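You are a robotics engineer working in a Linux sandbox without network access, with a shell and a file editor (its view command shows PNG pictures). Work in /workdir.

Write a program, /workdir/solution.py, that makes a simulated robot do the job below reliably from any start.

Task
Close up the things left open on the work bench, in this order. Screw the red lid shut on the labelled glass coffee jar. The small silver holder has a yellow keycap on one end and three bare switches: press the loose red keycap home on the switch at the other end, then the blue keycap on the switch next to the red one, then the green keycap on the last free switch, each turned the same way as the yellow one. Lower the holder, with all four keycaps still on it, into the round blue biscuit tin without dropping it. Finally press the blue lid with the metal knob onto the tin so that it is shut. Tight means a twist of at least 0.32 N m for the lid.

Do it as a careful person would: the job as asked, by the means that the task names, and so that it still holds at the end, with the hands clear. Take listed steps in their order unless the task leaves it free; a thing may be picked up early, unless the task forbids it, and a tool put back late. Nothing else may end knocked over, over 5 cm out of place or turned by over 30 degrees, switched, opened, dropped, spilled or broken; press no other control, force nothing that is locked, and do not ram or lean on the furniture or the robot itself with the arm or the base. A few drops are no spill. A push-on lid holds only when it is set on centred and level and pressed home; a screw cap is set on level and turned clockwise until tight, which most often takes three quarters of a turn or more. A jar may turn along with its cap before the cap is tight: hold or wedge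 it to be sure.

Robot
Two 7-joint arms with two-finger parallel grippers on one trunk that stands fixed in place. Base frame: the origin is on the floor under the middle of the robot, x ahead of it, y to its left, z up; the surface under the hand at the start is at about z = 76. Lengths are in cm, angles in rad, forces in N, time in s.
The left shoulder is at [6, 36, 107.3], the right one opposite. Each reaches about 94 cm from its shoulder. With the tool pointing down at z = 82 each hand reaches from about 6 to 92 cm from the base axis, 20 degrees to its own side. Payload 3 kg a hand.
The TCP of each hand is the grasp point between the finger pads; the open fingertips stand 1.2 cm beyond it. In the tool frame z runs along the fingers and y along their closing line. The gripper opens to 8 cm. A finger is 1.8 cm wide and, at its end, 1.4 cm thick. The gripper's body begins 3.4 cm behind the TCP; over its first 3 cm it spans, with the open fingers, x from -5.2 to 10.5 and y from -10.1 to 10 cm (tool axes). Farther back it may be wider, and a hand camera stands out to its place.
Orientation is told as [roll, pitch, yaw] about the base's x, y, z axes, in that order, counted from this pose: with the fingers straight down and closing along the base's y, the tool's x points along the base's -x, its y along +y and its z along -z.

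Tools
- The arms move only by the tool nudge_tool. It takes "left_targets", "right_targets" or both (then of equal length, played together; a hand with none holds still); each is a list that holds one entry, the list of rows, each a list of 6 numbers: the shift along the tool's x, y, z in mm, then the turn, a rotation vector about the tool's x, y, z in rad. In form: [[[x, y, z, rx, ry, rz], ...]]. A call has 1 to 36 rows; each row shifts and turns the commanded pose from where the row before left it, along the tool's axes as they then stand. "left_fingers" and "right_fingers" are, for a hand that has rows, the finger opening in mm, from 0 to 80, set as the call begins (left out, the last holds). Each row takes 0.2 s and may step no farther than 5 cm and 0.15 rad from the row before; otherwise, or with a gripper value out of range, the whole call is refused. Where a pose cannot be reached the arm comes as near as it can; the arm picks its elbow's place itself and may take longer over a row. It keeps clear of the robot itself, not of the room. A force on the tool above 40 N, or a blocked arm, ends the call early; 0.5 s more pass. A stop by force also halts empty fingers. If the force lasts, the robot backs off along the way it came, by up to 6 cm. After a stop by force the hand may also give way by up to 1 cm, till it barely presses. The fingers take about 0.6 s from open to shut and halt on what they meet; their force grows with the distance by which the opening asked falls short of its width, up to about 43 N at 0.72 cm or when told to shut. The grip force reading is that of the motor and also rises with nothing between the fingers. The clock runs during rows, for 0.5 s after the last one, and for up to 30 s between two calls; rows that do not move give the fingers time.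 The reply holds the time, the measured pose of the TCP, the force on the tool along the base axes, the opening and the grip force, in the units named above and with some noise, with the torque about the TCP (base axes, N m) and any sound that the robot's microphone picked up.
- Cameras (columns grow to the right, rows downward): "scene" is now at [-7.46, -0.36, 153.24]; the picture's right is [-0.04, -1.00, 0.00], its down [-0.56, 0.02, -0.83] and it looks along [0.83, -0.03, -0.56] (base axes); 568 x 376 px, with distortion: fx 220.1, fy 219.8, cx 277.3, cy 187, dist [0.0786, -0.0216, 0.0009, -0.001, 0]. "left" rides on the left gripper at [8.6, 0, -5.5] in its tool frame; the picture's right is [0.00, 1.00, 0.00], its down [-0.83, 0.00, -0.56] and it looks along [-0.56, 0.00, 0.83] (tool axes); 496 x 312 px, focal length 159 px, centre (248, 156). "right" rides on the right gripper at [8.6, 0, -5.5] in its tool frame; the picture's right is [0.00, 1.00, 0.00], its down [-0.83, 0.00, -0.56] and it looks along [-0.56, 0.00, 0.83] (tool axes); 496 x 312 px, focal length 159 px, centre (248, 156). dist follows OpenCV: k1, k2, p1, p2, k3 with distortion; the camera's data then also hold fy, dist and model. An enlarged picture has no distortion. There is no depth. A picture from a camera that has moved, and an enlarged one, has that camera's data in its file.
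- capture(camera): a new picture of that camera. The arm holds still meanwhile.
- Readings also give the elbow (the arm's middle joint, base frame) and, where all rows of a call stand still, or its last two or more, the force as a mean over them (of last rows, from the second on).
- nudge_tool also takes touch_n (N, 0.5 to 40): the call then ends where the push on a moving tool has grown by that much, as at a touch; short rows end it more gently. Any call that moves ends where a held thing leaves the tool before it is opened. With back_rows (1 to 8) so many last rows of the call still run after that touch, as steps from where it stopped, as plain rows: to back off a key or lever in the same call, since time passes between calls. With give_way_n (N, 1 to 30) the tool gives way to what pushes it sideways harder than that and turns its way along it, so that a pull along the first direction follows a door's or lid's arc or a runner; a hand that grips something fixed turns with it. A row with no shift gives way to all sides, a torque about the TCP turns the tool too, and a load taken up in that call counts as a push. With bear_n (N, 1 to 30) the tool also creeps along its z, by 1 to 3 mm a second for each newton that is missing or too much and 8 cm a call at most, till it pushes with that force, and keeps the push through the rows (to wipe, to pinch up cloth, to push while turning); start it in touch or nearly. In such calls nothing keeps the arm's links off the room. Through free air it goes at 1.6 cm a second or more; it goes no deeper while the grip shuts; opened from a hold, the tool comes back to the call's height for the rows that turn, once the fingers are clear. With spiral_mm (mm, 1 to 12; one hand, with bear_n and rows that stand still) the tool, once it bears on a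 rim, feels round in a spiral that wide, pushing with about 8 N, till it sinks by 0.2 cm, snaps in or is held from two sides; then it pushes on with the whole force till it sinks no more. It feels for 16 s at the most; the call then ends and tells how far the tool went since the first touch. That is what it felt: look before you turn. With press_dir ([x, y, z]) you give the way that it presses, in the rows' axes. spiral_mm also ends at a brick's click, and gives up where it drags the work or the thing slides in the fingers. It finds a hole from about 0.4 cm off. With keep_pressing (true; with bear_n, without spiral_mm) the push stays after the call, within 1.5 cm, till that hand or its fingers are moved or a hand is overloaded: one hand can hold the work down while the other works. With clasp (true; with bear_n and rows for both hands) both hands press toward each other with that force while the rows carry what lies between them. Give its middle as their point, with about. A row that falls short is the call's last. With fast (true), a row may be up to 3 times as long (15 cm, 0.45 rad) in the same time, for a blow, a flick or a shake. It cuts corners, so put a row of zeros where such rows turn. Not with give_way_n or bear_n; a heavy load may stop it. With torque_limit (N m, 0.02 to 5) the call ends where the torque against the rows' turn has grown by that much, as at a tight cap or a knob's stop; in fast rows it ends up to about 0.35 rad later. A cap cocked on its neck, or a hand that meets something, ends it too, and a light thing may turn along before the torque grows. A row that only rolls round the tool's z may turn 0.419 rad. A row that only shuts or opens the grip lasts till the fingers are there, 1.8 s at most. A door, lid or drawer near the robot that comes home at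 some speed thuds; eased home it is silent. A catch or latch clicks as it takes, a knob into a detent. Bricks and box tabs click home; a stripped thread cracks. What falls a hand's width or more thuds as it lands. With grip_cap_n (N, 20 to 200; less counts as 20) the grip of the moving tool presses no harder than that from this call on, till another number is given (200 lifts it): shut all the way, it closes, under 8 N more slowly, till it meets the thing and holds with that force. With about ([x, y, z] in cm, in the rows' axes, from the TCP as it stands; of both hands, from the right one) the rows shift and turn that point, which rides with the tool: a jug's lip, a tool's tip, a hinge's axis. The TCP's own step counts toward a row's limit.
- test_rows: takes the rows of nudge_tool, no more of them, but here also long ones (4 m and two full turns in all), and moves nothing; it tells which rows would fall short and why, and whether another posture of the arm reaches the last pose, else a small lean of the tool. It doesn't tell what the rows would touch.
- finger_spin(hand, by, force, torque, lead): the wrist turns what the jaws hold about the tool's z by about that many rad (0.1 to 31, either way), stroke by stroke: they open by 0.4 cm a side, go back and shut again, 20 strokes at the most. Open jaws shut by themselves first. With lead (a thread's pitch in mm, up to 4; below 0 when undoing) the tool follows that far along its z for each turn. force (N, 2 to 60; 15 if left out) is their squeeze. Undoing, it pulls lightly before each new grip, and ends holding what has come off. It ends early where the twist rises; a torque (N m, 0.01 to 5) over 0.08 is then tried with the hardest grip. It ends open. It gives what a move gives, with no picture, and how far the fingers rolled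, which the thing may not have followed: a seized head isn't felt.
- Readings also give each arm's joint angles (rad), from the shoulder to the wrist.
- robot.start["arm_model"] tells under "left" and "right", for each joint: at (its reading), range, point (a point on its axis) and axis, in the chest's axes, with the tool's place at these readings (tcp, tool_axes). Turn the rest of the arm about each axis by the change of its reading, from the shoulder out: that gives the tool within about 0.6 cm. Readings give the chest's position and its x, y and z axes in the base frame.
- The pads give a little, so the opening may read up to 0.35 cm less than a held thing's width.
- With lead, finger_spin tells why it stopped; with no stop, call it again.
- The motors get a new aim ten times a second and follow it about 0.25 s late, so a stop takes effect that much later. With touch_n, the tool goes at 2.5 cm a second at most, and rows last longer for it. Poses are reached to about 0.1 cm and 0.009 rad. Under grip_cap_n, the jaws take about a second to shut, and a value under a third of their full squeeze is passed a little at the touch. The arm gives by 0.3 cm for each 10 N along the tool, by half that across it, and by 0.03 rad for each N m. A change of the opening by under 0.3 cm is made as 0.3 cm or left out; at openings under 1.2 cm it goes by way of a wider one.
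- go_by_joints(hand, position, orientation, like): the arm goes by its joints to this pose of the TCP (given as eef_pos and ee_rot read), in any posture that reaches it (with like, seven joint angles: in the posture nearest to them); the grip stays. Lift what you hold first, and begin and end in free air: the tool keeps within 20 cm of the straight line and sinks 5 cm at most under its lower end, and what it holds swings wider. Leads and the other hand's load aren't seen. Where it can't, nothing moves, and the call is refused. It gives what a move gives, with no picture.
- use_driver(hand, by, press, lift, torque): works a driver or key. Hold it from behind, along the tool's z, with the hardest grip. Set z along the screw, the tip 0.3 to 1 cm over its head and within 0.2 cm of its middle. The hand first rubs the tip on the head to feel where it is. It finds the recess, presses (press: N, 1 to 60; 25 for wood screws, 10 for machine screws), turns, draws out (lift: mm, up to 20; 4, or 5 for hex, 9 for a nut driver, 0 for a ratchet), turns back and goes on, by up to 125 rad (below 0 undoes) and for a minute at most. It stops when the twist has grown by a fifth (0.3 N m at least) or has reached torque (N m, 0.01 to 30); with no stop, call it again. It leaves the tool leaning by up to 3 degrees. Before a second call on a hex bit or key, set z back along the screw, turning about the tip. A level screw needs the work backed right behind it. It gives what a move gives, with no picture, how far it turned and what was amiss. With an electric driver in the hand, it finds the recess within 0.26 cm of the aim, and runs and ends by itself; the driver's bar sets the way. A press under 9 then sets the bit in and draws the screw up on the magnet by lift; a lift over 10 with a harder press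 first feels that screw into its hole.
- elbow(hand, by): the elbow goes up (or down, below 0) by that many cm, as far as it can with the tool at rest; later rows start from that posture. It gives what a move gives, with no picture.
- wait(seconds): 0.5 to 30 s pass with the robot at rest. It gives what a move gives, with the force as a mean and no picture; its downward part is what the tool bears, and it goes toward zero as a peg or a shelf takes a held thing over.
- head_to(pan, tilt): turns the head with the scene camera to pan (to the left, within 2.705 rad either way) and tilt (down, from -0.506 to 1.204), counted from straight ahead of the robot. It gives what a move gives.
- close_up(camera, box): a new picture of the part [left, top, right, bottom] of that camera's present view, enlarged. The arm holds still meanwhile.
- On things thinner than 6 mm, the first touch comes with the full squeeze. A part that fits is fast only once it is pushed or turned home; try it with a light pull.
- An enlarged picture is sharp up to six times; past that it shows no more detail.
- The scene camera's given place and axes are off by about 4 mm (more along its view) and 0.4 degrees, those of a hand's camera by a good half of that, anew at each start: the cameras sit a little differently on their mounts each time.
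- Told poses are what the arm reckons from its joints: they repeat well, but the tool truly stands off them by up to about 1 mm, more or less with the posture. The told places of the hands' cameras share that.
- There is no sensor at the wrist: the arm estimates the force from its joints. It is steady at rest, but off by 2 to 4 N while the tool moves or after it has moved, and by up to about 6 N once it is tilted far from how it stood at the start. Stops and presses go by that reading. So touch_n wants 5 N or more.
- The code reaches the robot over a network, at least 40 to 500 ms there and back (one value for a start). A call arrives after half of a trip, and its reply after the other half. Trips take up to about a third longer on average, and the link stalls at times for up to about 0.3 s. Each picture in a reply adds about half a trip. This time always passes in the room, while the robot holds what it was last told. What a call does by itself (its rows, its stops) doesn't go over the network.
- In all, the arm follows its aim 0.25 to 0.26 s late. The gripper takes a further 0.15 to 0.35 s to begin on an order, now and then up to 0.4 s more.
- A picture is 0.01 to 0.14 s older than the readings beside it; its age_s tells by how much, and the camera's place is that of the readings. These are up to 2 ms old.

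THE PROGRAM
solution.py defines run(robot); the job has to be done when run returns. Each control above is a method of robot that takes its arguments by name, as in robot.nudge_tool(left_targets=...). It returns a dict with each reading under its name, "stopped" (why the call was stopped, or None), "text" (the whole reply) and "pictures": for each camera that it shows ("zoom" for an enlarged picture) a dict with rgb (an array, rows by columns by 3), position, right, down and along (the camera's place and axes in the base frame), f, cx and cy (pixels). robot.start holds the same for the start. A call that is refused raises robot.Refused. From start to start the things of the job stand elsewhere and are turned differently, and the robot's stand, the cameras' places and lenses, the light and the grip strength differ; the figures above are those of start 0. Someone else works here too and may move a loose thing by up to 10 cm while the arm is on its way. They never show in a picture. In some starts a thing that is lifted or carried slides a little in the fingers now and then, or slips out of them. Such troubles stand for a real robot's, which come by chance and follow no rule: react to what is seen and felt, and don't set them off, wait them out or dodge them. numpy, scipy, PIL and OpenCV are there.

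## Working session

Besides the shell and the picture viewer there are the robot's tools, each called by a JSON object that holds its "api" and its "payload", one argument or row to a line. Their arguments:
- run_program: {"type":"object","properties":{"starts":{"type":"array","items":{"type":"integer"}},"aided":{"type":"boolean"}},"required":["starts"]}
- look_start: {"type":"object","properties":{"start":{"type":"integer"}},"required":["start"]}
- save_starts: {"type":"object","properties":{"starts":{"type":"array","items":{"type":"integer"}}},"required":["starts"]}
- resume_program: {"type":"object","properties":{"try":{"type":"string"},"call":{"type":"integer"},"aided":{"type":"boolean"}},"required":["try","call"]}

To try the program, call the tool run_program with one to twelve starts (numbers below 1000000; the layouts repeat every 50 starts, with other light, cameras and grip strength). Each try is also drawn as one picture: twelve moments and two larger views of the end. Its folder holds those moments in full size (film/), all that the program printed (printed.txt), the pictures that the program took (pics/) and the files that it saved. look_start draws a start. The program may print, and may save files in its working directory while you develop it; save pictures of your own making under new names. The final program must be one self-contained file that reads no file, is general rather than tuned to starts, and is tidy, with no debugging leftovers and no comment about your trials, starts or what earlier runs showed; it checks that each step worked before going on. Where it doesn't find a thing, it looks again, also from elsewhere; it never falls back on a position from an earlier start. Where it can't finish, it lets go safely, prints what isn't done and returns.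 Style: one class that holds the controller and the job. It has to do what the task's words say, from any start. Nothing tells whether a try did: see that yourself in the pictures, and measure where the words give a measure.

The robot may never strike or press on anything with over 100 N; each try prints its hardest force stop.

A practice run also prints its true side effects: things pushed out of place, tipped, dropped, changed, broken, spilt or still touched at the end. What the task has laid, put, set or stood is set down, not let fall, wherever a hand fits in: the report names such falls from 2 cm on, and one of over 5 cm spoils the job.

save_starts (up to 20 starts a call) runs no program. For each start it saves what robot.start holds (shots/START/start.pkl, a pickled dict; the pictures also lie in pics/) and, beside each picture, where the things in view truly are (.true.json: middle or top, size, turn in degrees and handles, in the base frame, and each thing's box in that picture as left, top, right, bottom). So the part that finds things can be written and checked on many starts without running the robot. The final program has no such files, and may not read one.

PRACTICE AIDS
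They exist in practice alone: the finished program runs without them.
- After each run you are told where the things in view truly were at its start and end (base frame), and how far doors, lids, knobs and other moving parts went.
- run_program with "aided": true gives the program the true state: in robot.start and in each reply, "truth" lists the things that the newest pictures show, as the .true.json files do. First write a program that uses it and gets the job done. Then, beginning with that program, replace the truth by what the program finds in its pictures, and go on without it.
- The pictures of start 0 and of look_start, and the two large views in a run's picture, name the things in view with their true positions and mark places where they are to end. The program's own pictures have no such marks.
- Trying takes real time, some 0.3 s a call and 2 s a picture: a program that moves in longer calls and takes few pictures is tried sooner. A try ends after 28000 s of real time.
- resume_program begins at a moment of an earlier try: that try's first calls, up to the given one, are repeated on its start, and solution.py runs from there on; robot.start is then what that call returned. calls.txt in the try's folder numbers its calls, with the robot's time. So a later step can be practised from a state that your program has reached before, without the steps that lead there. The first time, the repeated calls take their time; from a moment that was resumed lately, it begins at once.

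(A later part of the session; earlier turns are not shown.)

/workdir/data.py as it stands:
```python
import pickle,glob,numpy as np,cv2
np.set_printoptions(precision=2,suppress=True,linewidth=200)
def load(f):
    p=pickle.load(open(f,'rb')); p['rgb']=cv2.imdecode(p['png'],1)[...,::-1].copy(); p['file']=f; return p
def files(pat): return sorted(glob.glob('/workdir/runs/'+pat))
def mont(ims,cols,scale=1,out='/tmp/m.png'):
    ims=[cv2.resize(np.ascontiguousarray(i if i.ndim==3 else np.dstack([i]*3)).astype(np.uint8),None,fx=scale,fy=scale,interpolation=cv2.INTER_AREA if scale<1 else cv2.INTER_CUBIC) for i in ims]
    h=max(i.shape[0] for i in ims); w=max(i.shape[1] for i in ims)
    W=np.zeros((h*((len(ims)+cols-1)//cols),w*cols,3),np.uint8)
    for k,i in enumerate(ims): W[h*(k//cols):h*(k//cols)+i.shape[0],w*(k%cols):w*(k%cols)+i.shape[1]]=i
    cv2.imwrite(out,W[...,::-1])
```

```bash
cd /workdir && cat parts/40_caps.py parts/50_tin.py parts/60_eyes.py parts/90_job.py; cat build.sh
```

```text
    # --------------------------------------------------------- the keycaps

    def seat(self, cap):
        """The place of a keycap once it is home on its switch."""
        holder = self.places['holder']
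        return np.r_[holder[:3] + SWITCH[cap] * heading(holder[3]) + [0, 0, CAP_SEAT],
                     holder[3] + self.legend_turn]

    def fitting_grips(self, cap):
        """The (merit, hand, grip) that can set a keycap on its switch, fingers across the row."""
        grips = [(0, TIP, yaw - self.legend_turn, 0) for yaw in (0, PI)]
        options = [(self.merit(hand, pose_on(self.seat(cap), grip), cap, ['holder']), hand, grip)
                   for hand in HANDS for grip in grips]
        return [option for option in options if option[0] >= 0]

    def direct_grips(self, cap, least=0.0):
        """Those of the fitting grips that can also take the keycap where it lies, best first."""
        grips = [(merit, hand, (0, TIP, grip[2] + skew, 0))
                 for merit, hand, grip in self.fitting_grips(cap) for skew in SKEWS]
        options = [(min(merit, self.merit(hand, pose_on(self.places[cap], grip), cap)), hand, grip)
                   for merit, hand, grip in grips]
        return self.ranked(cap, options, least)

    def holder_is_handy(self, least=0.0):
        loose = [cap for cap in CAPS if cap not in self.fitted]
        return (all(any(option[0] >= least for option in self.fitting_grips(cap)) for cap in loose)
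                and any(option[0] >= least for option in self.packing_grips()))

    def make_room(self, wish):
        """If only the jar keeps a wish from holding, stand the jar aside."""
        if not wish():
            with self.imagined('jar', None):
                possible = wish()
            if possible:
                self.relocate('jar', wish)

    def arrange_holder(self):
        """Bring the holder to where all that is left to do on it can be done."""
        if not self.holder_is_handy():
            self.make_room(lambda: bool(self.grips('holder')))
            self.relocate('holder', lambda: self.holder_is_handy(1.3),
                          turns=np.arange(-3, 4) * PI / 6)

    def fit_keycap(self, cap):
        self.arrange_holder()
        self.make_room(lambda: bool(self.direct_grips(cap)))
        if not self.direct_grips(cap):
            self.make_room(lambda: bool(self.grips(cap)))
            self.relocate(cap, lambda: bool(self.direct_grips(cap, 1.3)),
                          turns=np.arange(-4, 4) * PI / 4)

        def choose():
            options = self.direct_grips(cap)
            if not options:
                raise Trouble(f'the {cap} lies awkwardly')
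            return options[0][1:]

        hand, grip = self.fetch(cap, choose)
        self.hover_over_switch(hand, cap, grip)
        pose = pose_on(self.seat(cap), grip)
        pose[:3] -= tool_axes(pose) @ self.keycap_offset(hand, cap)
        self.move(hand, pose + 0.75 * UP, step=1.0, rest=1)
        self.settle(hand)
        self.follow(hand, [pose - 0.25 * UP], step=0.15, rest=1)
        self.held[hand], self.places[cap] = None, self.seat(cap)
        self.set_fingers(hand, 26, rest=3)
        self.press_keycap(hand, cap, grip)

    def press_keycap(self, hand, cap, grip):
        """Press a keycap that lies loose on its switch home with the shut fingers."""
        pose = pose_on(self.seat(cap), grip) + CAP_HEIGHT * UP
        self.move(hand, np.r_[self.aim[hand][:2], pose[2] + 0.8, self.aim[hand][3:]], step=1.0)
        self.move(hand, pose + 0.8 * UP, fingers=0, rest=4)
        self.follow(hand, [pose - 0.1 * UP], step=0.15, rest=1)
        home = self.press(hand, (0.5, 0.8, 1.1))
        self.move(hand, pose + 2.5 * UP, step=1.0)
        if not home:
            raise Trouble(f'the {cap} does not snap on')
        self.fitted.append(cap)
        del self.places[cap]

    def hover_over_switch(self, hand, cap, grip):
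        for _ in range(4):
            expected = self.seat(cap)
            pose = pose_on(expected, grip)
            if self.merit(hand, pose, cap, ['holder']) < -0.25:
                raise Trouble('the holder stands awkwardly')
            self.travel(hand, pose + 1.6 * UP, step=1.5, turn=0.1)
            self.look(hand, 'holder')
            change = self.seat(cap) - expected
            if np.linalg.norm(change[:2]) < 1.0 and abs(wrap(change[3])) < 0.2:
                return
        raise Trouble('the holder is not where it was seen')

    # ------------------------------------------------------------- the tin

    def packing_pose(self, yaw, side):
        """The hand's pose with the holder's edge on the tin's floor.

        The palm is wider than the tin, so the hand rolls until one end of it dips inside,
        and it pitches so that the camera clears the rim.
        """
        tin = self.places['tin']
        centre = tin[:3] - 1.8 * heading(yaw) + 3.6 * side * heading(yaw + PI / 2)
        return np.r_[centre + [0, 0, TIN_FLOOR + 2.6], yaw, 0.26, 0.385 * side]

    def best_packing(self, hand):
        """The (merit, pose) of the best way for a hand into the tin."""
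        options = []
        for yaw, side in product(np.arange(12) * PI / 6, (-1, 1)):
            pose = self.packing_pose(yaw, side)
            level = pose * [1, 1, 1, 1, 1, 0] + 10 * UP
            room = min(self.clearance(self.wrist_points(hand, pose)),
                       self.clearance(self.arm_points(hand, pose, 58), ['tin', 'holder']))
            slack = min(self.slack(hand, pose), self.slack(hand, level))
            options.append((min(room - 1.5, 0.5 * slack), pose))
        return max(options, key=lambda option: option[0])

    def packing_grips(self):
        """The (merit, hand, grip) by which the holder can be taken and lowered into the tin."""
        options = []
        for hand, yaw in product(HANDS, (0, PI)):
            grip = (-1.2 * np.cos(yaw), 2.0, yaw, 0.26)
            tin = self.places['tin']
            if np.linalg.norm((tin[:3] - self.shoulder[hand])[:2]) < 78:
                options.append((self.merit(hand, pose_on(self.places['holder'], grip), 'holder'),
                                hand, grip))
        return self.ranked('holder', options)

    def look_into_tin(self, hand):
        for _ in range(3):
            tin = self.places['tin'].copy()
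            views = [np.r_[tin[:3] + 4 * heading(yaw) + [0, 0, TIN_RIM + 13], yaw, 0, 0]
                     for yaw in np.arange(12) * PI / 6]
            views = [self.unwound(hand, view) for view in views]
            view = max(views, key=lambda view: min(self.slack(hand, view), 3)
                       - abs(view[3] - self.aim[hand][3]))
            self.travel(hand, view)
            self.look(hand, 'tin')
            if np.linalg.norm(self.places['tin'][:2] - tin[:2]) < 1.5:
                return
        raise Trouble('the tin is not where it was seen')

    def pack_holder(self):
        self.arrange_holder()

        def choose():
            options = self.packing_grips()
            if not options:
                raise Trouble('the holder stands awkwardly')
            return options[0][1:]

        self.look_into_tin(choose()[0])
        hand, grip = self.fetch('holder', choose)
        for _ in range(3):
            tin = self.places['tin'].copy()
            merit, pose = self.best_packing(hand)
            if merit < 0:
                raise Trouble('the tin is out of reach')
            outward = np.r_[np.sign(pose[5]) * heading(pose[3] + PI / 2), 0, 0, 0]
            entry = pose - 0.9 * outward + 5.0 * UP
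            over = entry - 1.0 * outward + 4.6 * UP
            self.travel(hand, over * [1, 1, 1, 1, 1, 0], step=2, turn=0.1)
            self.look(hand, 'tin')
            if np.linalg.norm(self.places['tin'][:2] - tin[:2]) < 0.25:
                break
        self.move(hand, over, turn=0.08)
        self.settle(hand)
        self.follow(hand, [entry, pose - 0.6 * UP], step=0.3, touch_n=6)
        self.check_hold(hand)
        if self.measured(hand)[2] > pose[2] + 0.8:
            self.follow(hand, [entry, over], step=1.0)
            self.move(hand, over * [1, 1, 1, 1, 1, 0])
            raise Trouble('the holder did not get down to the floor of the tin')
        self.held[hand] = None
        for opening in (44, 50):
            self.set_fingers(hand, opening, rest=3)
        self.move(hand, entry, over, step=1.0)
        self.move(hand, over * [1, 1, 1, 1, 0, 0] + 2 * UP)

    def shut_tin(self):
        def choose():
            tin = self.places['tin']
            for _, hand, grip in self.grips('blue lid'):
                if self.merit(hand, pose_on(np.r_[tin[:2], TABLE + TIN_SEAT, 0], grip), 'blue lid') > 0.5:
                    return hand, grip
            raise Trouble('no hand reaches both the blue lid and the tin')

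        self.look_into_tin(choose()[0])
        hand, grip = self.fetch('blue lid', choose)
        search = [np.zeros(3)] + [radius * heading(angle * 2 * PI / count)
                                  for radius, count in ((0.2, 6), (0.4, 10)) for angle in range(count)]
        for nudge in search:
            seat = pose_on(np.r_[self.places['tin'][:3] + nudge + [0, 0, TIN_SEAT], 0], grip)
            self.travel(hand, seat + 2.4 * UP, step=2)
            self.settle(hand)
            if self.lower(hand, seat[2] - 0.2, step=0.2) < seat[2] + 0.45 and self.press(hand, (0.4, 0.8)):
                self.let_go(hand)
                return
            self.move(hand, self.aim[hand] + 2.0 * UP, step=0.7)
        raise Trouble('the blue lid does not go onto the tin')

    # ------------------------------------------------------------- cameras

    def start_eyes(self):
        self.legend_turn = 0.0
        self.mount = {}
        for hand in HANDS:
            picture, pose = self.state['pictures'][hand], self.measured(hand)
            axes = np.array([picture[key] for key in ('right', 'down', 'along')]).T
            self.mount[hand] = (tool_axes(pose).T @ (picture['position'] - pose[:3]),
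                                tool_axes(pose).T @ axes, picture)

    def capture(self, camera):
        return self.call('capture', camera=camera)['pictures'][camera]

    def zoom(self, hand, centre, radius):
        pose = self.measured(hand)
        offset, axes, lens = self.mount[hand]
        x, y, z = axes.T @ (tool_axes(pose).T @ (centre - pose[:3]) - offset)
        height, width = lens['rgb'].shape[:2]
        half = np.array([width / height, 1]) * np.clip(radius * lens['f'] / z, height / 12, height / 2)
        middle = np.array([lens['cx'], lens['cy']]) + lens['f'] * np.array([x, y]) / z
        middle = np.clip(middle, half, [width, height] - half)
        box = [int(round(value)) for value in (*(middle - half), *(middle + half))]
        return self.call('close_up', camera=hand, box=box)['pictures']['zoom']

    def survey_views(self, hand):
        """Pictures of the bench from above, with the hand turned and shifted between them."""
        side, pictures = SIDE[hand], []
        near, far = ((56, 17), (54, 40)) if hand == 'left' else ((58, -4), (56, -22))
        for (x, y), z, yaw in ((near, 24, 0), (near, 24, 1.45), (near, 24, 2.9), (far, 30, 2.7), (far, 30, 0)):
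            self.park(OTHER[hand])
            self.move(hand, np.array([x, y, TABLE + z, -side * yaw, 0, 0]), rest=1)
            pictures.append(self.capture(hand))
        return pictures

    # ------------------------------------------------------------- the job

    def recover(self):
        """Stand down what is held, let go and rise clear."""
        if self.bracing:
            self.release_jar()
        for hand in HANDS:
            if self.held[hand]:
                name, _, origin = self.held[hand]
                try:
                    self.check_hold(hand)
                    self.set_down(hand, next(self.free_places(name, origin), origin))
                except Trouble:
                    self.held[hand] = None
                    self.places.setdefault(name, origin)
            if not self.parked[hand]:
                self.set_fingers(hand, max(self.opening[hand], min(80, 10 * self.gap(hand) + 12)), rest=3)
                pose = self.aim[hand].copy()
                pose[2] = max(pose[2], TABLE + 22)
                self.follow(hand, [pose, pose * [1, 1, 1, 1, 0, 0]], step=2)

    def attempt(self, step, tries):
        for count in range(tries):
            try:
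                if count:
                    self.recover()
                    self.look_around()
                step()
                return True
            except (Trouble, self.robot.Refused) as why:
                print('trouble:', why)
        return False

    def run(self):
        steps = [('finding the things', self.survey, 2),
                 ('screwing the jar shut', self.close_jar, 6),
                 *[(f'fitting the {cap}', lambda cap=cap: self.fit_keycap(cap), 12) for cap in CAPS],
                 ('lowering the holder into the tin', self.pack_holder, 6),
                 ('shutting the tin', self.shut_tin, 6),
                 ('standing the jar back', self.return_jar, 3)]
        while steps and self.attempt(*steps[0][1:]):
            print('done:', steps.pop(0)[0])
        self.attempt(self.finish, 2)
        for name, _, _ in steps:
            print('not done:', name)

    def finish(self):
        self.recover()
        for hand in HANDS:
            self.park(hand)


def run(robot):
    BenchJob(robot).run()
cd /workdir; cat parts/[0-9]*.py > job.py
```

```bash
cd /workdir && cat vp.py; cat dev.py; cat vis0.py
```

```text
"""vision prototype"""
from job import *
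import time
GREY_OVER_WOOD=np.array([-0.15,0,0.28])
def pixels(view, points):
    local = (points - view['eye']) @ view['axes']
    return view['centre'] + view['f'] * local[..., :2] / np.maximum(local[..., 2:], 0.05)
def sample(image, at):
    return cv2.remap(image, at.astype(np.float32), None, cv2.INTER_LINEAR, borderValue=(np.nan,)*4)
def grid(x,y,z,cell):
    xs,ys=np.meshgrid(np.arange(*x,cell),np.arange(*y,cell),indexing='ij')
    return np.dstack([xs,ys,np.full(xs.shape,z)])
def blur(image,sigma):
    seen=np.isfinite(image)
    total=cv2.GaussianBlur(np.where(seen,image,0).astype(np.float32),(0,0),sigma)
    weight=cv2.GaussianBlur(seen.astype(np.float32),(0,0),sigma)
    return np.where(seen,total/np.maximum(weight,1e-6),np.nan).astype(np.float32)
def corrected(view,change):
    return {**view,'eye':view['eye']+view['axes']@change[:3],'axes':view['axes']@Rotation.from_rotvec(change[3:]/20).as_matrix()}
def finger_points(opening,side):
    return np.array([(x,side*(opening/20+out),z) for x in (-1,1) for out,z in ((-.05,1.3),(1.5,1.3),(2.1,-1),(-.05,-1.3),(3,-3.6),(.3,-3.6))])
def make_view(p,balance=np.zeros(3),change=np.zeros(6)):
    h=p['camera']; st=p['state']
    R=Rotation.from_euler('xyz',st[h+'_ee_rot']).as_matrix()@DOWN; o=np.array(st[h+'_eef_pos'])
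    v=dict(eye=np.array(p['position']),axes=np.array([p[k] for k in('right','down','along')]).T,f=p['f'],centre=np.array([p['cx'],p['cy']])-.5)
    v=corrected(v,change)
    tone=(np.log(cv2.GaussianBlur(p['rgb'].astype(np.float32),(0,0),.6)+4)-balance).astype(np.float32)
    cover=np.zeros(tone.shape[:2],np.uint8)
    held=p['held'][h]; load=[]
    if held and not p['tag'].startswith('held'):
        name,(shift,height,yaw,pitch),_=held
        pose=pose_on(np.zeros(4),held[1])
        load=[(np.vstack([[s,0,0]+ring(r,z) for s,r,hh in BULK[name] for z in(-.1,hh+.2)])-pose[:3])@tool_axes(pose)]
    for P in load+[finger_points(10*st[h+'_finger_gap'],s) for s in(-1,1)]+[np.array(list(product([1.9],(-20,20),(-3.9,-9))))]:
        cv2.fillConvexPoly(cover,cv2.convexHull(np.clip(pixels(v,o+P@R.T),-3e4,3e4).astype(np.int32)),1)
    v['raw']=tone.copy(); tone[cover>0]=np.nan; v['tone']=tone; v['p']=p; v['R']=R; v['o']=o
    return v
def white_balance(views):
    pts=grid((45,85),(-30,50),TABLE,1)
    t=np.vstack([sample(v['tone'],pixels(v,pts)).reshape(-1,3) for v in views]); t=t[np.isfinite(t[:,0])]
    chroma=t-t[:,1:2]; m=np.median(chroma,0)
    for r in(.2,.1): m=np.median(chroma[np.linalg.norm(chroma-m,axis=1)<r],0)
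    return np.median(t[np.linalg.norm(chroma-m,axis=1)<.1],0)+GREY_OVER_WOOD
def ramp(v,a,b): return np.clip((v-a)/(b-a),0,1)
def colour(tone,name):
    r,g,b=np.moveaxis(tone,-1,0)
    if name=='wood': return ramp(np.hypot(r-g+GREY_OVER_WOOD[0],b-g+GREY_OVER_WOOD[2]),.22,.10)
    if name=='other': return 1-colour(tone,'wood')
    if name=='grey': return ramp(np.hypot(r-g,b-g),.24,.10)
    if name=='red': return ramp(np.minimum(r-g,r+b-2*g),0.0,.5)
    if name=='green': return ramp(g-np.maximum(r,b),0.03,.35)
    if name=='blue': return ramp(np.minimum(b-g,b-r),0.05,.3)
    if name=='yellow': return ramp(np.minimum(r,g)-b,0.4,.8)
    if name=='dark': return -(r+g+b)/3/.7
def calibrate(views,start=np.zeros(6),verbose=False,levels=((.6,5),(.3,3),(.15,2))):
    cell=.15; plane=grid((36,96),(-45,65),TABLE,cell)
    change=start.copy()
    for sigma,stride in levels:
        grains=[]
        for view in views:
            view=corrected(view,change); at=pixels(view,plane)
            tone=sample(view['tone'],at)
            wood=(colour(tone,'wood')>.5)&(np.linalg.norm(plane-view['eye'],axis=2)<1.6*(view['eye'][2]-TABLE))
            wood=cv2.erode(cv2.morphologyEx(wood.astype(np.uint8),cv2.MORPH_CLOSE,np.ones((3,3))),np.ones((7,7)))>0
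            light=np.where(wood,tone.mean(2),np.nan)
            grain=blur(light,sigma/cell)-blur(light,3*sigma/cell)
            grains.append(grain/np.sqrt(blur(grain**2,2/cell)+1e-5))
        base=change.copy(); points=plane[::stride,::stride]
        def mismatch(change):
            seen=[]
            for view,grain in zip(views,grains):
                a,b=corrected(view,change),corrected(view,base)
                rays=(points-a['eye'])@a['axes']@b['axes'].T
                hit=b['eye']+rays*(TABLE-b['eye'][2])/rays[...,2:]
                seen.append(ndimage.map_coordinates(grain,np.moveaxis((hit-plane[0,0])[...,:2]/cell,-1,0),order=1,cval=np.nan))
            return np.concatenate([(p-q).ravel() for p,q in combinations(seen,2)])
        used=np.isfinite(mismatch(base))
        res=least_squares(lambda c:np.r_[np.nan_to_num(mismatch(c)[used],nan=1.),(c)*3],change,loss='soft_l1',f_scale=.7,diff_step=None,xtol=1e-2,ftol=1e-4,max_nfev=12)
        change=res.x
        if verbose: print(sigma,change,used.sum(),'rms %.2f'%np.sqrt(np.mean(res.fun**2)),res.nfev)
    return change
def on_table(view,rays):
    return view['eye']+rays*(TABLE-view['eye'][2])/rays[...,2:]
def grain_of(view,plane,cell,sigma):
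    """The table's grain in a view, and how it shifts with each of the camera's six errors."""
    tone=sample(view['tone'],pixels(view,plane))
    rays=plane-view['eye']
    wood=(colour(tone,'wood')>.5)&(np.linalg.norm(rays,axis=2)<-1.6*rays[...,2])
    wood=cv2.erode(cv2.morphologyEx(wood.astype(np.uint8),cv2.MORPH_CLOSE,np.ones((3,3))),np.ones((5,5)))>0
    light=np.where(wood,tone.mean(2),np.nan)
    grain=blur(light,sigma/cell)-blur(light,3*sigma/cell)
    grain/=np.sqrt(blur(grain**2,2/cell)+1e-5)
    slope=np.dstack(np.gradient(grain,cell))[::2,::2]; rays=rays[::2,::2]; plane=plane[::2,::2]
    out=[grain[::2,::2]]
    for step in .01*np.eye(6):
        moved=corrected(view,step)
        shift=on_table(moved,rays@view['axes']@moved['axes'].T)-plane
        out.append((slope*shift[...,:2]).sum(2)/.01)
    return np.dstack(out).reshape(-1,7)
def calibrate(views,start=np.zeros(6),verbose=False,levels=(.7,.7,.7,.4,.4,.4,.2,.2,.2,.2)):
    cell=.2; plane=grid((36,96),(-45,65),TABLE,cell)
    change=start.copy()
    for sigma in levels:
        grains=[grain_of(corrected(view,change),plane,cell,sigma) for view in views]
        rows=np.vstack([a-b for a,b in combinations(grains,2)]); rows=rows[np.isfinite(rows).all(1)]
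        w=1/(1+(rows[:,:1]/.7)**2)
        A=(w*rows[:,1:]).T@rows[:,1:]; b=(w*rows[:,1:]).T@rows[:,0]
        prior=300*np.eye(6)
        change=change+1.3*np.linalg.solve(A+prior,b-prior@change)
        if verbose: print(sigma,change,len(rows),'rms %.2f'%np.sqrt(np.mean(rows[:,0]**2)))
    return change

def box(length,width,low,high):
    return np.array(list(product((-length/2,length/2),(-width/2,width/2),(low,high))))
def cylinder(radius,low,high): return np.vstack([ring(radius,low,48),ring(radius,high,48)])
def placed(points,pose):
    return pose[:3]+points@Rotation.from_euler('ZXY',[pose[3],pose[5],pose[4]]).as_matrix().T
def edge_points(view,points,name,reach,count=64,skip=None):
    """Points round a convex body's outline, the outward normals there, and where its colour ends."""
    at=pixels(view,points)
    order=ConvexHull(at).vertices; order=np.r_[order,order[0]]
    length=np.r_[0,np.cumsum(np.linalg.norm(np.diff(at[order],axis=0),axis=1))]
    along=np.interp((np.arange(count)+.5)/count*length[-1],length,np.arange(len(order)))
    index,part=along.astype(int),(along%1)[:,None]
    first,second=order[index],order[index+1]
    blend=np.eye(len(points))[first]*(1-part)+np.eye(len(points))[second]*part
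    normal=(at[second]-at[first])@[[0,-1],[1,0]]; normal/=np.linalg.norm(normal,axis=1,keepdims=True)
    scale=view['f']/((points.mean(0)-view['eye'])@view['axes'][:,2])
    width=3
    steps=np.arange(-np.ceil(reach*scale)-width,np.ceil(reach*scale)+width+.1,.5)
    start=pixels(view,blend@points)
    prof=colour(sample(view['tone'],start[:,None]+steps[:,None]*normal[:,None]),name)
    drop=-ndimage.gaussian_filter1d(prof,2.5,axis=1,order=1,mode='nearest',truncate=2.5)*2.5*2.5
    seen=np.isfinite(drop[:,len(steps)//2])
    drop=np.nan_to_num(drop)*(1-.3*(steps/steps[-1])**2)
    best=drop.argmax(1); good=seen&(drop.max(1)>.25)
    return blend,normal,start+steps[best][:,None]*normal,good,seen,scale
def fit_outline(view,parts,pose,free,reach,dbg=None,shape=None):
    pose=np.array(pose,float); free=list(free)
    for r in (reach,reach/2,reach/4,reach/4):
        edges=[edge_points(view,placed(points,pose),name,r) for points,name in parts]
        def misses(values):
            trial=pose.copy(); trial[free]=values
            return np.concatenate([(((pixels(view,blend@placed(points,trial))-found)*normal).sum(1)/scale)[good] for (points,_),(blend,normal,found,good,_,scale) in zip(parts,edges)]+[.02*(values-pose[free])])
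        pose[free]=least_squares(misses,pose[free],loss='cauchy',f_scale=max(r/4,.02),max_nfev=20).x
    m=misses(pose[free])[:-len(free)]; tol=max(.05,1.2/edges[0][5])
    q=(abs(m)<tol).sum()/max(1,sum(e[4].sum() for e in edges))
    if dbg is not None:
        im=view['p']['rgb'].copy(); im=cv2.resize(im,None,fx=2,fy=2,interpolation=cv2.INTER_CUBIC)
        for (points,_),e in zip(parts,edges):
            cv2.polylines(im,[cv2.convexHull(((pixels(view,placed(points,pose))+.25)*2*8).astype(np.int32))],True,(255,255,255),1,cv2.LINE_AA,3)
            for f in e[2][e[3]]: cv2.circle(im,tuple(int(round(x)) for x in (f+.25)*2),1,(0,255,0),-1)
        dbg.append(im)
    return pose,q,np.median(m) if len(m) else 0
FINE=.25
def disc(radius,inner=0):
    p=np.array(list(product(np.arange(-radius,radius+.01,FINE),repeat=2)))
    r=np.hypot(*p.T); return p[(r<=radius)&(r>=inner)]
def patch(x0,x1,y0,y1): return np.array(list(product(np.arange(x0,x1+.01,FINE),np.arange(y0,y1+.01,FINE))))
def band(r): return disc(r+.3,r-.3)
LOOKS={'red lid':[('red',1.3,disc(3.0)),('-red',1.3,band(4.8)),('wood',0,band(5.5))],
 'shut jar':[('red',15.6,disc(3.0)),('-red',15.6,band(4.8))],
 'jar':[('other',2,disc(3)),('other',7,disc(3)),('dull',11,disc(3)),('wood',0,band(5.5))],
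 'tin':[('grey',8.5,disc(9)),('-grey',8.5,band(10.8)),('other',0,disc(9.3,7)),('wood',0,band(11.5))],
 'blue lid':[('blue',1.2,disc(9.5,2.5)),('-blue',1.2,band(11.3)),('wood',0,band(12))],
 'holder':[('grey',1.3,np.vstack([patch(-5.5,5.5,1.1,1.6),patch(-5.5,5.5,-1.6,-1.1)])),('yellow',2.5,disc(.5)+[3.9,0]),
           ('wood',.8,np.vstack([patch(-6,6,3.2,3.5),patch(-6,6,-3.5,-3.2),patch(7.2,7.5,-2,2),patch(-7.5,-7.2,-2,2)]))],
 **{c:[(c.split()[0],.5,disc(.6)),('-'+c.split()[0],.5,band(1.7)),('wood',0,band(2.2))] for c in CAPS}}
def col2(tone,name):
    if name[0]=='-': return 1-col2(tone,name[1:])
    if name=='dull':
        r,g,b=np.moveaxis(tone,-1,0)
        return np.maximum(colour(tone,'other'),ramp(g,-.5,-1.))*ramp(np.hypot(r-g,b-g),.6,.4)
    return colour(tone,name)
def search(views,name,x=MAP_X,y=MAP_Y,dbg=None):
    maps=[]
    for colour_name,height,_ in LOOKS[name]:
        plane=grid(x,y,TABLE+height,FINE); total=weight=0
        for view in views:
            key=('c',colour_name)
            if key not in view: view[key]=col2(view['tone'],colour_name).astype(np.float32)
            s=sample(view[key],pixels(view,plane)); rays=plane-view['eye']
            w=np.isfinite(s)*np.clip((rays[...,2]**2/(rays**2).sum(2)-.15)*3,0,1)
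            total=total+w*np.nan_to_num(s); weight=weight+w
        maps.append((total.astype(np.float32),weight.astype(np.float32)))
    best=(-1,None); top=0
    for yaw in np.arange(36)*PI/18 if name=='holder' else [0]:
        score=1
        for (total,weight),(_,_,points) in zip(maps,LOOKS[name]):
            c,s=np.cos(yaw),np.sin(yaw)
            cells=np.round(points@[[c,s],[-s,c]]/FINE).astype(int); half=abs(cells).max()
            kernel=np.zeros((2*half+1,)*2,np.float32); np.add.at(kernel,tuple((cells+half).T),1/len(cells))
            score=score*cv2.filter2D(total,-1,kernel,borderType=0)/np.maximum(cv2.filter2D(weight,-1,kernel,borderType=0),.4)
        i=np.unravel_index(score.argmax(),score.shape); top=np.maximum(top,score)
        if score[i]>best[0]: best=(score[i],np.r_[plane[i][:2],TABLE,yaw])
    far=np.hypot(*np.moveaxis(plane[...,:2]-best[1][:2],-1,0))>8; j=np.unravel_index((top*far).argmax(),top.shape)
    return best[0],best[1],(top[j],plane[j][:2])
LOOKS={'red lid':[('red',1.3,disc(3.0),1),('-red',1.3,band(4.6),4),('wood',0,band(4.8),1)],
 'shut jar':[('red',15.6,disc(3.0),1),('-red',15.6,band(4.6),4)],
 'jar':[('dull',10.6,disc(3.2),4),('-dull',10.6,band(5.2),3),('wood',0,band(5.3),2),('dull',3,disc(3),.3)],
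 'tin':[('grey',8.5,disc(9),2),('-grey',8.5,band(10.8),2),('other',0,disc(9.3,7),1),('wood',0,band(11.5),.5)],
 'blue lid':[('blue',1.2,disc(9.5,2.5),2),('-blue',1.2,band(11.3),2)],
 'holder':[('grey',1.3,np.vstack([patch(-5.5,5.5,1.1,1.6),patch(-5.5,5.5,-1.6,-1.1)]),1),('yellow',2.5,disc(.5)+[3.9,0],1),
           ('wood',.8,np.vstack([patch(-6,6,3.2,3.5),patch(-6,6,-3.5,-3.2),patch(7.2,7.5,-2,2),patch(-7.5,-7.2,-2,2)]),2)],
 **{c:[(c.split()[0],.5,disc(.6),1),('-'+c.split()[0],.5,band(1.7),4),('wood',0,band(2.2),1)] for c in CAPS}}
def search(views,name,x=MAP_X,y=MAP_Y,dbg=None):
    maps=[]
    for colour_name,height,_,_ in LOOKS[name]:
        plane=grid(x,y,TABLE+height,FINE); total=weight=most=0
        for view in views:
            key=('c',colour_name)
            if key not in view: view[key]=col2(view['tone'],colour_name).astype(np.float32)
            s=sample(view[key],pixels(view,plane)); rays=plane-view['eye']
            w=np.isfinite(s)*np.clip((rays[...,2]**2/(rays**2).sum(2)-.12)*4,0,1)
            total=total+w*np.nan_to_num(s); weight=weight+w; most=np.fmax(most,np.where(w>0,s,0))
        if colour_name[0] in '-w': total=(most*weight+total)/2
        maps.append((total.astype(np.float32),weight.astype(np.float32)))
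    best=(-1,None); top=0
    for yaw in np.arange(36)*PI/18 if name=='holder' else [0]:
        score=1; gs=[]
        for (total,weight),(_,_,points,power) in zip(maps,LOOKS[name]):
            c,s=np.cos(yaw),np.sin(yaw)
            cells=np.round(points@[[c,s],[-s,c]]/FINE).astype(int); half=abs(cells).max()
            kernel=np.zeros((2*half+1,)*2,np.float32); np.add.at(kernel,tuple((cells+half).T),1/len(cells))
            g=np.maximum(0,cv2.filter2D(total,-1,kernel,borderType=0)/np.maximum(cv2.filter2D(weight,-1,kernel,borderType=0),.3)); gs.append(g)
            score=score*g**power
        i=np.unravel_index(score.argmax(),score.shape); top=np.maximum(top,score)
        if score[i]>best[0]: best=(score[i],np.r_[plane[i][:2],TABLE,yaw])
    far=np.hypot(*np.moveaxis(plane[...,:2]-best[1][:2],-1,0))>8; j=np.unravel_index((top*far).argmax(),top.shape)
    if dbg is not None: dbg.append(([g[i] for g in gs],[g[j] for g in gs]))
    return best[0],best[1],(top[j],plane[j][:2])
_c2=col2
def col2(tone,name):
    if name[0]=='-': return 1-col2(tone,name[1:])
    r,g,b=np.moveaxis(tone,-1,0)
    if name=='coffee': return np.maximum(ramp(g,-.4,-.9),.6*colour(tone,'grey'))*ramp(np.hypot(r-g,b-g),.5,.35)
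    return _c2(tone,name)
"""Development wrapper: logging, picture saving and truth."""
import pickle, builtins, traceback, time
import numpy as np, cv2
import job
from job import *
np.set_printoptions(precision=2,suppress=True,linewidth=220)
def log(*a):
    with open('log.txt','a') as f: f.write(' '.join(str(x) for x in a)+'\n')
NAMES={'coffee jar':'jar','biscuit tin':'tin','keycap holder':'holder'}
def tname(t):
    n=t['name']
    if n=='lid': return 'red lid' if t['size'][0]<12 else 'blue lid'
    return NAMES.get(n,n)
def quiet(*a):
    log('PRINT',*a)
    if a[0]!='done:': builtins.print(*a)
job.print=quiet
class Logged(BenchJob):
    tag=''
    def __init__(s,robot):
        s.n=0; s.true={}; s.prev={}
        super().__init__(robot); s.note(robot.start)
    def note(s,r):
        for t in r.get('truth',[]):
            if 'size' in t: s.true[tname(t)]=t
    def call(s,name,**kw):
        try: r=super().call(name,**kw)
        except Exception as e: log('REFUSED',name,e); raise
        s.n+=1; s.note(r); st=s.state
        import sys
        f=sys._getframe(1); chain=[]
        while f and len(chain)<3:
            if f.f_code.co_name not in('follow','move','call','<lambda>','wrapped','attempt','run','<module>'): chain.append(f.f_code.co_name)
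            f=f.f_back
        if name in('capture','close_up'):
            for k,p in r['pictures'].items():
                p=dict(p); p['camera']=kw['camera']; p['tag']=s.tag; p['truth']={tname(t):t for t in r.get('truth',[]) if 'size' in t}
                p['state']={k:v for k,v in st.items() if k not in('pictures','arm_model','text','truth')}
                p['places']={k:np.array(v) for k,v in s.places.items()}; p['held']=dict(s.held); p['fitted']=list(s.fitted); p['lid_on']=s.lid_on; p['chain']=chain
                ok,png=cv2.imencode('.png',p.pop('rgb')[...,::-1]); p['png']=png
                pickle.dump(p,open('p%03d_%s_%s_%s.pkl'%(s.n,kw['camera'],'z' if name=='close_up' else 'w',s.tag.replace(' ','')),'wb'))
            log('%3d'%s.n,name,kw['camera'],s.tag); return r
        h=kw.get('hand') or ('left' if 'left_targets' in kw else 'right')
        ex=[l[:110] for l in r['text'].split('\n') if l and not l.startswith(('stops so far','left_','right_','chest','head','clock','left joints','right joints'))]
        held=s.held[h] and s.true.get(s.held[h][0])
        log('%3d %5.1f'%(s.n,st['clock']),h[0],'<'.join(chain),s.measured(h),'F',st[h+'_contact_force'],'Tz',st[h+'_torque'][2],'g',st[h+'_finger_gap'],st[h+'_grasp_force'],
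            (held['centre'],held['tilt']) if held and 'truth' in r else '',ex or '')
        return r
    def attempt(s,step,tries):
        def wrapped():
            try: step()
            except Trouble as e: log('TROUBLE',e); raise
        return super().attempt(wrapped,min(tries,4))
    def true_place(s,name):
        t=s.true[name]
        return np.array([*t['centre'][:2],TABLE if t['foot_top_z'][0]<76.25 else t['foot_top_z'][0],np.radians(t['yaw']) if name in CAPS+('holder',) else 0])
class Aided(Logged):
    def survey(s):
        s.clutter=np.full((160,280),99.); s.tag='survey'
        for h in HANDS: s.survey_views(h)
        s.capture('scene')
        s.look_around(False); s.jar_home=s.places['jar'].copy()
        X,Y=np.meshgrid(np.arange(160)*CELL+MAP_X[0],np.arange(280)*CELL+MAP_Y[0],indexing='ij')
        occ=np.zeros(X.shape,bool)
        for n,t in s.true.items():
            if n in BULK or 'keycap' in n or t['centre'][2]>100: continue
            a=np.radians(t['yaw']); dx,dy=X-t['centre'][0],Y-t['centre'][1]
            occ|=(abs(dx*np.cos(a)+dy*np.sin(a))<t['size'][0]/2)&(abs(-dx*np.sin(a)+dy*np.cos(a))<t['size'][1]/2)
        s.clutter=ndimage.distance_transform_edt(~occ)*CELL-.3
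        s.table_edge=X-(s.places['tin'][0]-32)
    def look_around(s,pics=True):
        if pics:
            s.tag='around'
            for h in HANDS: s.park(h)
            s.capture('scene'); s.capture('left'); s.capture('right')
        for n in BULK:
            if n in s.fitted or (n=='red lid' and s.lid_on): continue
            s.places[n]=s.true_place(n)
            if s.true[n]['tilt']>8: log('TILTED',n,s.true[n])
    def look(s,hand,name):
        s.tag=name; p=s.places[name]
        z,r={'jar':(16.3,5),'red lid':(1.5,5),'tin':(8.5,12),'blue lid':(2,11),'holder':(2,7.5)}.get(name,(.5,2))
        s.capture(hand); s.zoom(hand,p[:3]+[0,0,z],r)
        q=s.true_place(name)
        if np.linalg.norm((q-p)[:2])>.6: log('MOVED',name,p,q)
        s.places[name]=q
    def offset(s,hand,name,z,r):
        s.tag='held '+name; pose=s.measured(hand); s.zoom(hand,pose[:3]-[0,0,z],r)
        t=s.true[name]; o=tool_axes(pose).T@(np.array(t['centre'])-pose[:3]); log('   in hand',o,'tilt',t['tilt'])
        return np.array([o[0],0,0])
    def lid_offset(s,hand): return s.offset(hand,'red lid',.7,5)
    def keycap_offset(s,hand,cap): return s.offset(hand,cap,.7,1.5)
from data import *
from lib import project
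import os
def samp(p,P):
    uv=project(p,P); d=(np.asarray(P)-p['position'])@p['along']
    ok=(d>2)&(uv[:,0]>1)&(uv[:,0]<p['rgb'].shape[1]-2)&(uv[:,1]>1)&(uv[:,1]<(195 if p['file'].count('_w_') else 310))
    uv=np.round(uv[ok]-.5).astype(int); return p['rgb'][uv[:,1],uv[:,0]].astype(float)
runs=sorted(set(os.path.dirname(f) for f in files('*/p*_survey.pkl')))
def tplace(t): return np.array([*t['centre'][:2],t['foot_top_z'][0],np.radians(t['yaw']),0,0])
def views(pat,cal=True):
    from vp import make_view
    C=pickle.load(open('/workdir/cal.pkl','rb'))
    for f in files(pat):
        p=load(f); k=(os.path.dirname(f),p['camera'])
        if k in C: yield make_view(p,C[k][0],C[k][1]*cal)
def short(v): return v['p']['file'].split('/')[-2][-10:]+'/'+v['p']['file'].split('/')[-1][:-4]
```

```bash
cd /workdir && cat data.py lab2.py cal.py ev3.py ev4.py lg.sh sm.sh; cat ident.py | head -80; nproc; free -g
```

```text
import pickle,glob,numpy as np,cv2
np.set_printoptions(precision=2,suppress=True,linewidth=200)
def load(f):
    p=pickle.load(open(f,'rb')); p['rgb']=cv2.imdecode(p['png'],1)[...,::-1].copy(); p['file']=f; return p
def files(pat): return sorted(glob.glob('/workdir/runs/'+pat))
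def mont(ims,cols,scale=1,out='/tmp/m.png'):
    ims=[cv2.resize(np.ascontiguousarray(i if i.ndim==3 else np.dstack([i]*3)).astype(np.uint8),None,fx=scale,fy=scale,interpolation=cv2.INTER_AREA if scale<1 else cv2.INTER_CUBIC) for i in ims]
    h=max(i.shape[0] for i in ims); w=max(i.shape[1] for i in ims)
    W=np.zeros((h*((len(ims)+cols-1)//cols),w*cols,3),np.uint8)
    for k,i in enumerate(ims): W[h*(k//cols):h*(k//cols)+i.shape[0],w*(k%cols):w*(k%cols)+i.shape[1]]=i
    cv2.imwrite(out,W[...,::-1])
import dev
from dev import *
class Lab(Aided):
    def shot(s,h,tag):
        s.tag=tag; return s.capture(h)
    def run(s):
        s.clutter=np.full((160,280),99.); s.look_around(False)
        X,Y=np.meshgrid(np.arange(160)*CELL+MAP_X[0],np.arange(280)*CELL+MAP_Y[0],indexing='ij')
        t=s.true['cell tester']; s.clutter=np.hypot(X-t['centre'][0],Y-t['centre'][1])-7; s.table_edge=X-38
        for h in HANDS:
            side=SIDE[h]
            near, far = ((56, 17), (54, 40)) if h == 'left' else ((58, -4), (56, -22))
            s.park(OTHER[h])
            for k,((x, y), z, yaw) in enumerate(((far, 30, 0),(far, 30, 2.7),(near, 24, 2.9),(near, 24, 1.45),(near, 24, 0),(near,24,-1.45))):
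                s.move(h, np.array([x, y, TABLE + z, -side * yaw, 0, 0]), rest=1)
                if k==4: s.shot(h,'early')
                s.call('wait',seconds=.5)
                s.shot(h,'survey')
            c=s.places['blue keycap']
            best=None
            for dx,dy in sorted(product(range(-16,13,2),range(-20,25,2)),key=lambda d:np.hypot(*d)):
                poses=[s.unwound(h,[c[0]+dx-3,c[1]+dy-6,TABLE+6,s.azimuth(h,c)+side*a,0,0]) for a in np.linspace(1.7,-3.1,10)]
                if all(s.is_clear(h,p,80) and s.slack(h,p)>0 for p in poses): best=poses; break
            for p in best[::3]:
                s.travel(h,p); s.call('wait',seconds=.5); s.shot(h,'low')
            s.set_fingers(h,17,rest=5); s.tag='fingers'; s.zoom(h,s.measured(h)[:3],2.0); s.set_fingers(h,28)
            for cap in CAPS:
                done=[]
                for m,hh,g in s.grips(cap):
                    if hh==h and abs(np.sin(2*g[2]))<.01 and len(done)<3:
                        try: s.travel(h,pose_on(s.places[cap],g)+4.5*UP)
                        except Trouble: continue
                        done.append(g); s.call('wait',seconds=.5); s.tag=cap; s.zoom(h,s.places[cap][:3]+[0,0,.5],2)
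            s.set_fingers(h,80)
from vis0 import *
from vp import *
try: C=pickle.load(open('cal2.pkl','rb'))
except Exception: C={}
for r in runs:
  for h in HANDS:
    if (r,h) in C: continue
    ps=[load(f) for f in sorted(glob.glob(r+f'/p*_{h}_w_survey.pkl'))]
    lo=sorted(glob.glob(r+f'/p*_{h}_w_low.pkl')) or sorted(glob.glob(r+f'/p*_{h}_w_*keycap.pkl')+glob.glob(r+f'/p*_{h}_w_holder.pkl'))
    lo=[load(f) for f in lo[::max(1,len(lo)//5)][:6]]
    bal=white_balance([make_view(p) for p in ps]); vs=[make_view(p,bal) for p in ps+lo]
    C[r,h]=(bal,calibrate(vs)); print(r[-11:],h,len(lo),C[r,h][1])
pickle.dump(C,open('cal.pkl','wb')); pickle.dump(C,open('cal2.pkl','wb'))
from vis0 import *
from vp import *
import vp
D=[]; seen=set()
for r in runs:
    s=r.split('start')[1]
    if s in seen: continue
    seen.add(s)
    vs=list(views(r.split('/')[-1]+'/p*_w_survey.pkl')); T={}
    for v in vs: T.update(v['p']['truth'])
    D.append((vs,T))
def test(n,look):
    LOOKS[n]=look; o=[]; G=[]
    for vs,T in D:
        sc,pl,(s2,p2)=search(vs,n,dbg=G); q=tplace(T[n])
        o.append((sc,np.linalg.norm((pl-q[:4])[:2]),0,s2,*(p2-T['tin']['centre'][:2]+[70,-17])))
    o=np.array(o); G=np.array(G); k=(o[:,3]/o[:,0]).argmax(); print(n,'\n score',o[:,0].round(2),'\n err  ',o[:,1].round(1),'\n 2nd  ',o[:,3].round(2),o[k,4:],'true',G[:,0].mean(0),'worst',G[k,0],G[k,1])
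test('jar',[('coffee',10.6,disc(3.2),2),('-coffee',10.6,band(5.2),3),('wood',0,band(5.3),2)])
test('jar',[('coffee',10.6,disc(3.4),2),('-coffee',10.6,band(4.8),2),('wood',0,band(5.0),2),('dull',1,disc(3.4),.5)])
test('jar',[('coffee',9.2,disc(3.4),1),('coffee',12,disc(3.2),1),('-coffee',10.6,band(4.8),2),('wood',0,band(5.0),3)])
from vis0 import *
from vp import *
def run(pat,name,parts,free,reach,cond=lambda v:True,z=76,show=6,off=[.2,-.2,0,0,0,0]):
    ims=[]; E=[]
    for v in views(pat):
        t=v['p']['truth'].get(name)
        if not t or not cond(v): continue
        q=tplace(t); q[2]=z
        if 3 not in free: q[3]=0
        a,qa,ma=fit_outline(v,parts(v) if callable(parts) else parts,q+off,free,reach,ims)
        e=v['R'].T@(a-q)[:3]; E.append([*e,a[3]-q[3],qa,ma])
    E=np.array(E); print(name,len(E),'mean',E.mean(0),'sd',E.std(0)[:4],'max',abs(E).max(0)[:4],'q',np.sort(E[:,4])[:4])
    order=np.argsort(E[:,4]); return [ims[i] for i in [*order[:show//2],*order[len(order)//2:][:show-show//2]]]
if __name__=='__main__':
    I=run('*/p*_z_redlid.pkl','red lid',[(cylinder(3.28,0,2.6),'red')],(0,1),.6,show=2)
    I+=run('*/p*_z_jar.pkl','jar',[(cylinder(3.28,14.3,16.9),'red')],(0,1),.6,cond=lambda v:v['p']['lid_on'],show=2)
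    I+=run('*/p*_z_bluelid.pkl','blue lid',[(cylinder(10.1,0,1.8),'blue')],(0,1),.8,show=2)
    I+=run('*/p*_z_tin.pkl','tin',[(cylinder(9.8,0,8.5),'other')],(0,1),.8,show=6)
    mont(I,3,.6)
cd ${2:-$(sh /workdir/last.sh)}; cat log.txt | sed 's/  */ /g' | cut -c1-${1:-200}
# summary of notable log lines of runs matching prefix
for d in /workdir/runs/$1*; do echo "== $d"; grep -h "TROUBLE\|REFUSED\|MOVED\|TILTED\|passed its limit\|held thing left" $d/log.txt | sed 's/  */ /g' | cut -c1-${2:-170} | uniq | head -${3:-14}; done
from vis0 import *
from vp import *
def revolve(*prof): return np.vstack([ring(r,z,48) for r,z in prof])
def ident(label,items,shape,x0,free,reach,pw=1.0,prior=.3):
    """items: (view,true pose, extra)"""
    x=np.array(x0,float); poses=[q.copy() for _,q,_ in items]; free=list(free)
    for it in range(4):
        data=[]
        for k,(v,q,ex) in enumerate(items):
            parts=shape(x,ex); poses[k],_,_=fit_outline(v,parts,poses[k],free,reach/(1+it))
            data.append([edge_points(v,placed(P,poses[k]),n,reach/(2+it)) for P,n in parts])
        def miss(k,x,pose):
            v,_,ex=items[k]
            return np.concatenate([(((pixels(v,b@placed(P,pose))-f)*n).sum(1)/s)[g] for (P,_),(b,n,f,g,_,s) in zip(shape(x,ex),data[k])])
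        H=np.zeros((len(x),len(x))); G=np.zeros(len(x))
        for k in range(len(items)):
            r=miss(k,x,poses[k]); w=1/(1+(r/.03)**2)/.03**2/8
            Jx=np.array([(miss(k,x+1e-3*e,poses[k])-r)/1e-3 for e in np.eye(len(x))]).T
            Jp=np.array([(miss(k,x,poses[k]+1e-3*np.eye(6)[i])-r)/1e-3 for i in free]).T
            P=np.diag([pw/.1**2 if i<3 else pw/.02**2 for i in free]); d=(poses[k]-items[k][1])[free]
            A=Jp.T@(w[:,None]*Jp)+P; B=Jp.T@(w[:,None]*Jx); gp=Jp.T@(w*r)+P@d
            H+=Jx.T@(w[:,None]*Jx)-B.T@np.linalg.solve(A,B); G+=Jx.T@(w*r)-B.T@np.linalg.solve(A,gp)
        H+=np.eye(len(x))/prior**2; G+=(x-x0)/prior**2
        x=x-np.linalg.solve(H,G)
    E=[]; ims=[]
    for v,q,ex in items:
        a,qa,ma=fit_outline(v,shape(x,ex),q+[.15,-.15,0,.04*(3 in free),0,0],free,reach,ims); E.append([*(v['R'].T@(a-q)[:3]),a[3]-q[3],qa])
    E=np.array(E); print(label,len(E),'shape',x,'+-',np.sqrt(np.diag(np.linalg.inv(H))),'\n   mean',E.mean(0),'sd',E.std(0)[:4],'max',abs(E).max(0)[:4],'q',np.sort(E[:,4])[:4])
    return x,[ims[i] for i in np.argsort(E[:,4])],E
def items(pat,name,cond=lambda v,t:True,yaw=False):
    out=[]
    for v in views(pat):
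        t=v['p']['truth'].get(name)
        if t and cond(v,t):
            q=tplace(t); q[2]=76; q[3]*=yaw; out.append((v,q,v['p']))
    return out
def frustum(b,t,u,h,o,lo=.05): return np.vstack([box(b,b,0,lo),box(t,u,h-.001,h)+[0,o,0]])
2
               total        used        free      shared  buff/cache   available
Mem:               3           0           3           0           0           3
Swap:              0           0           0
```

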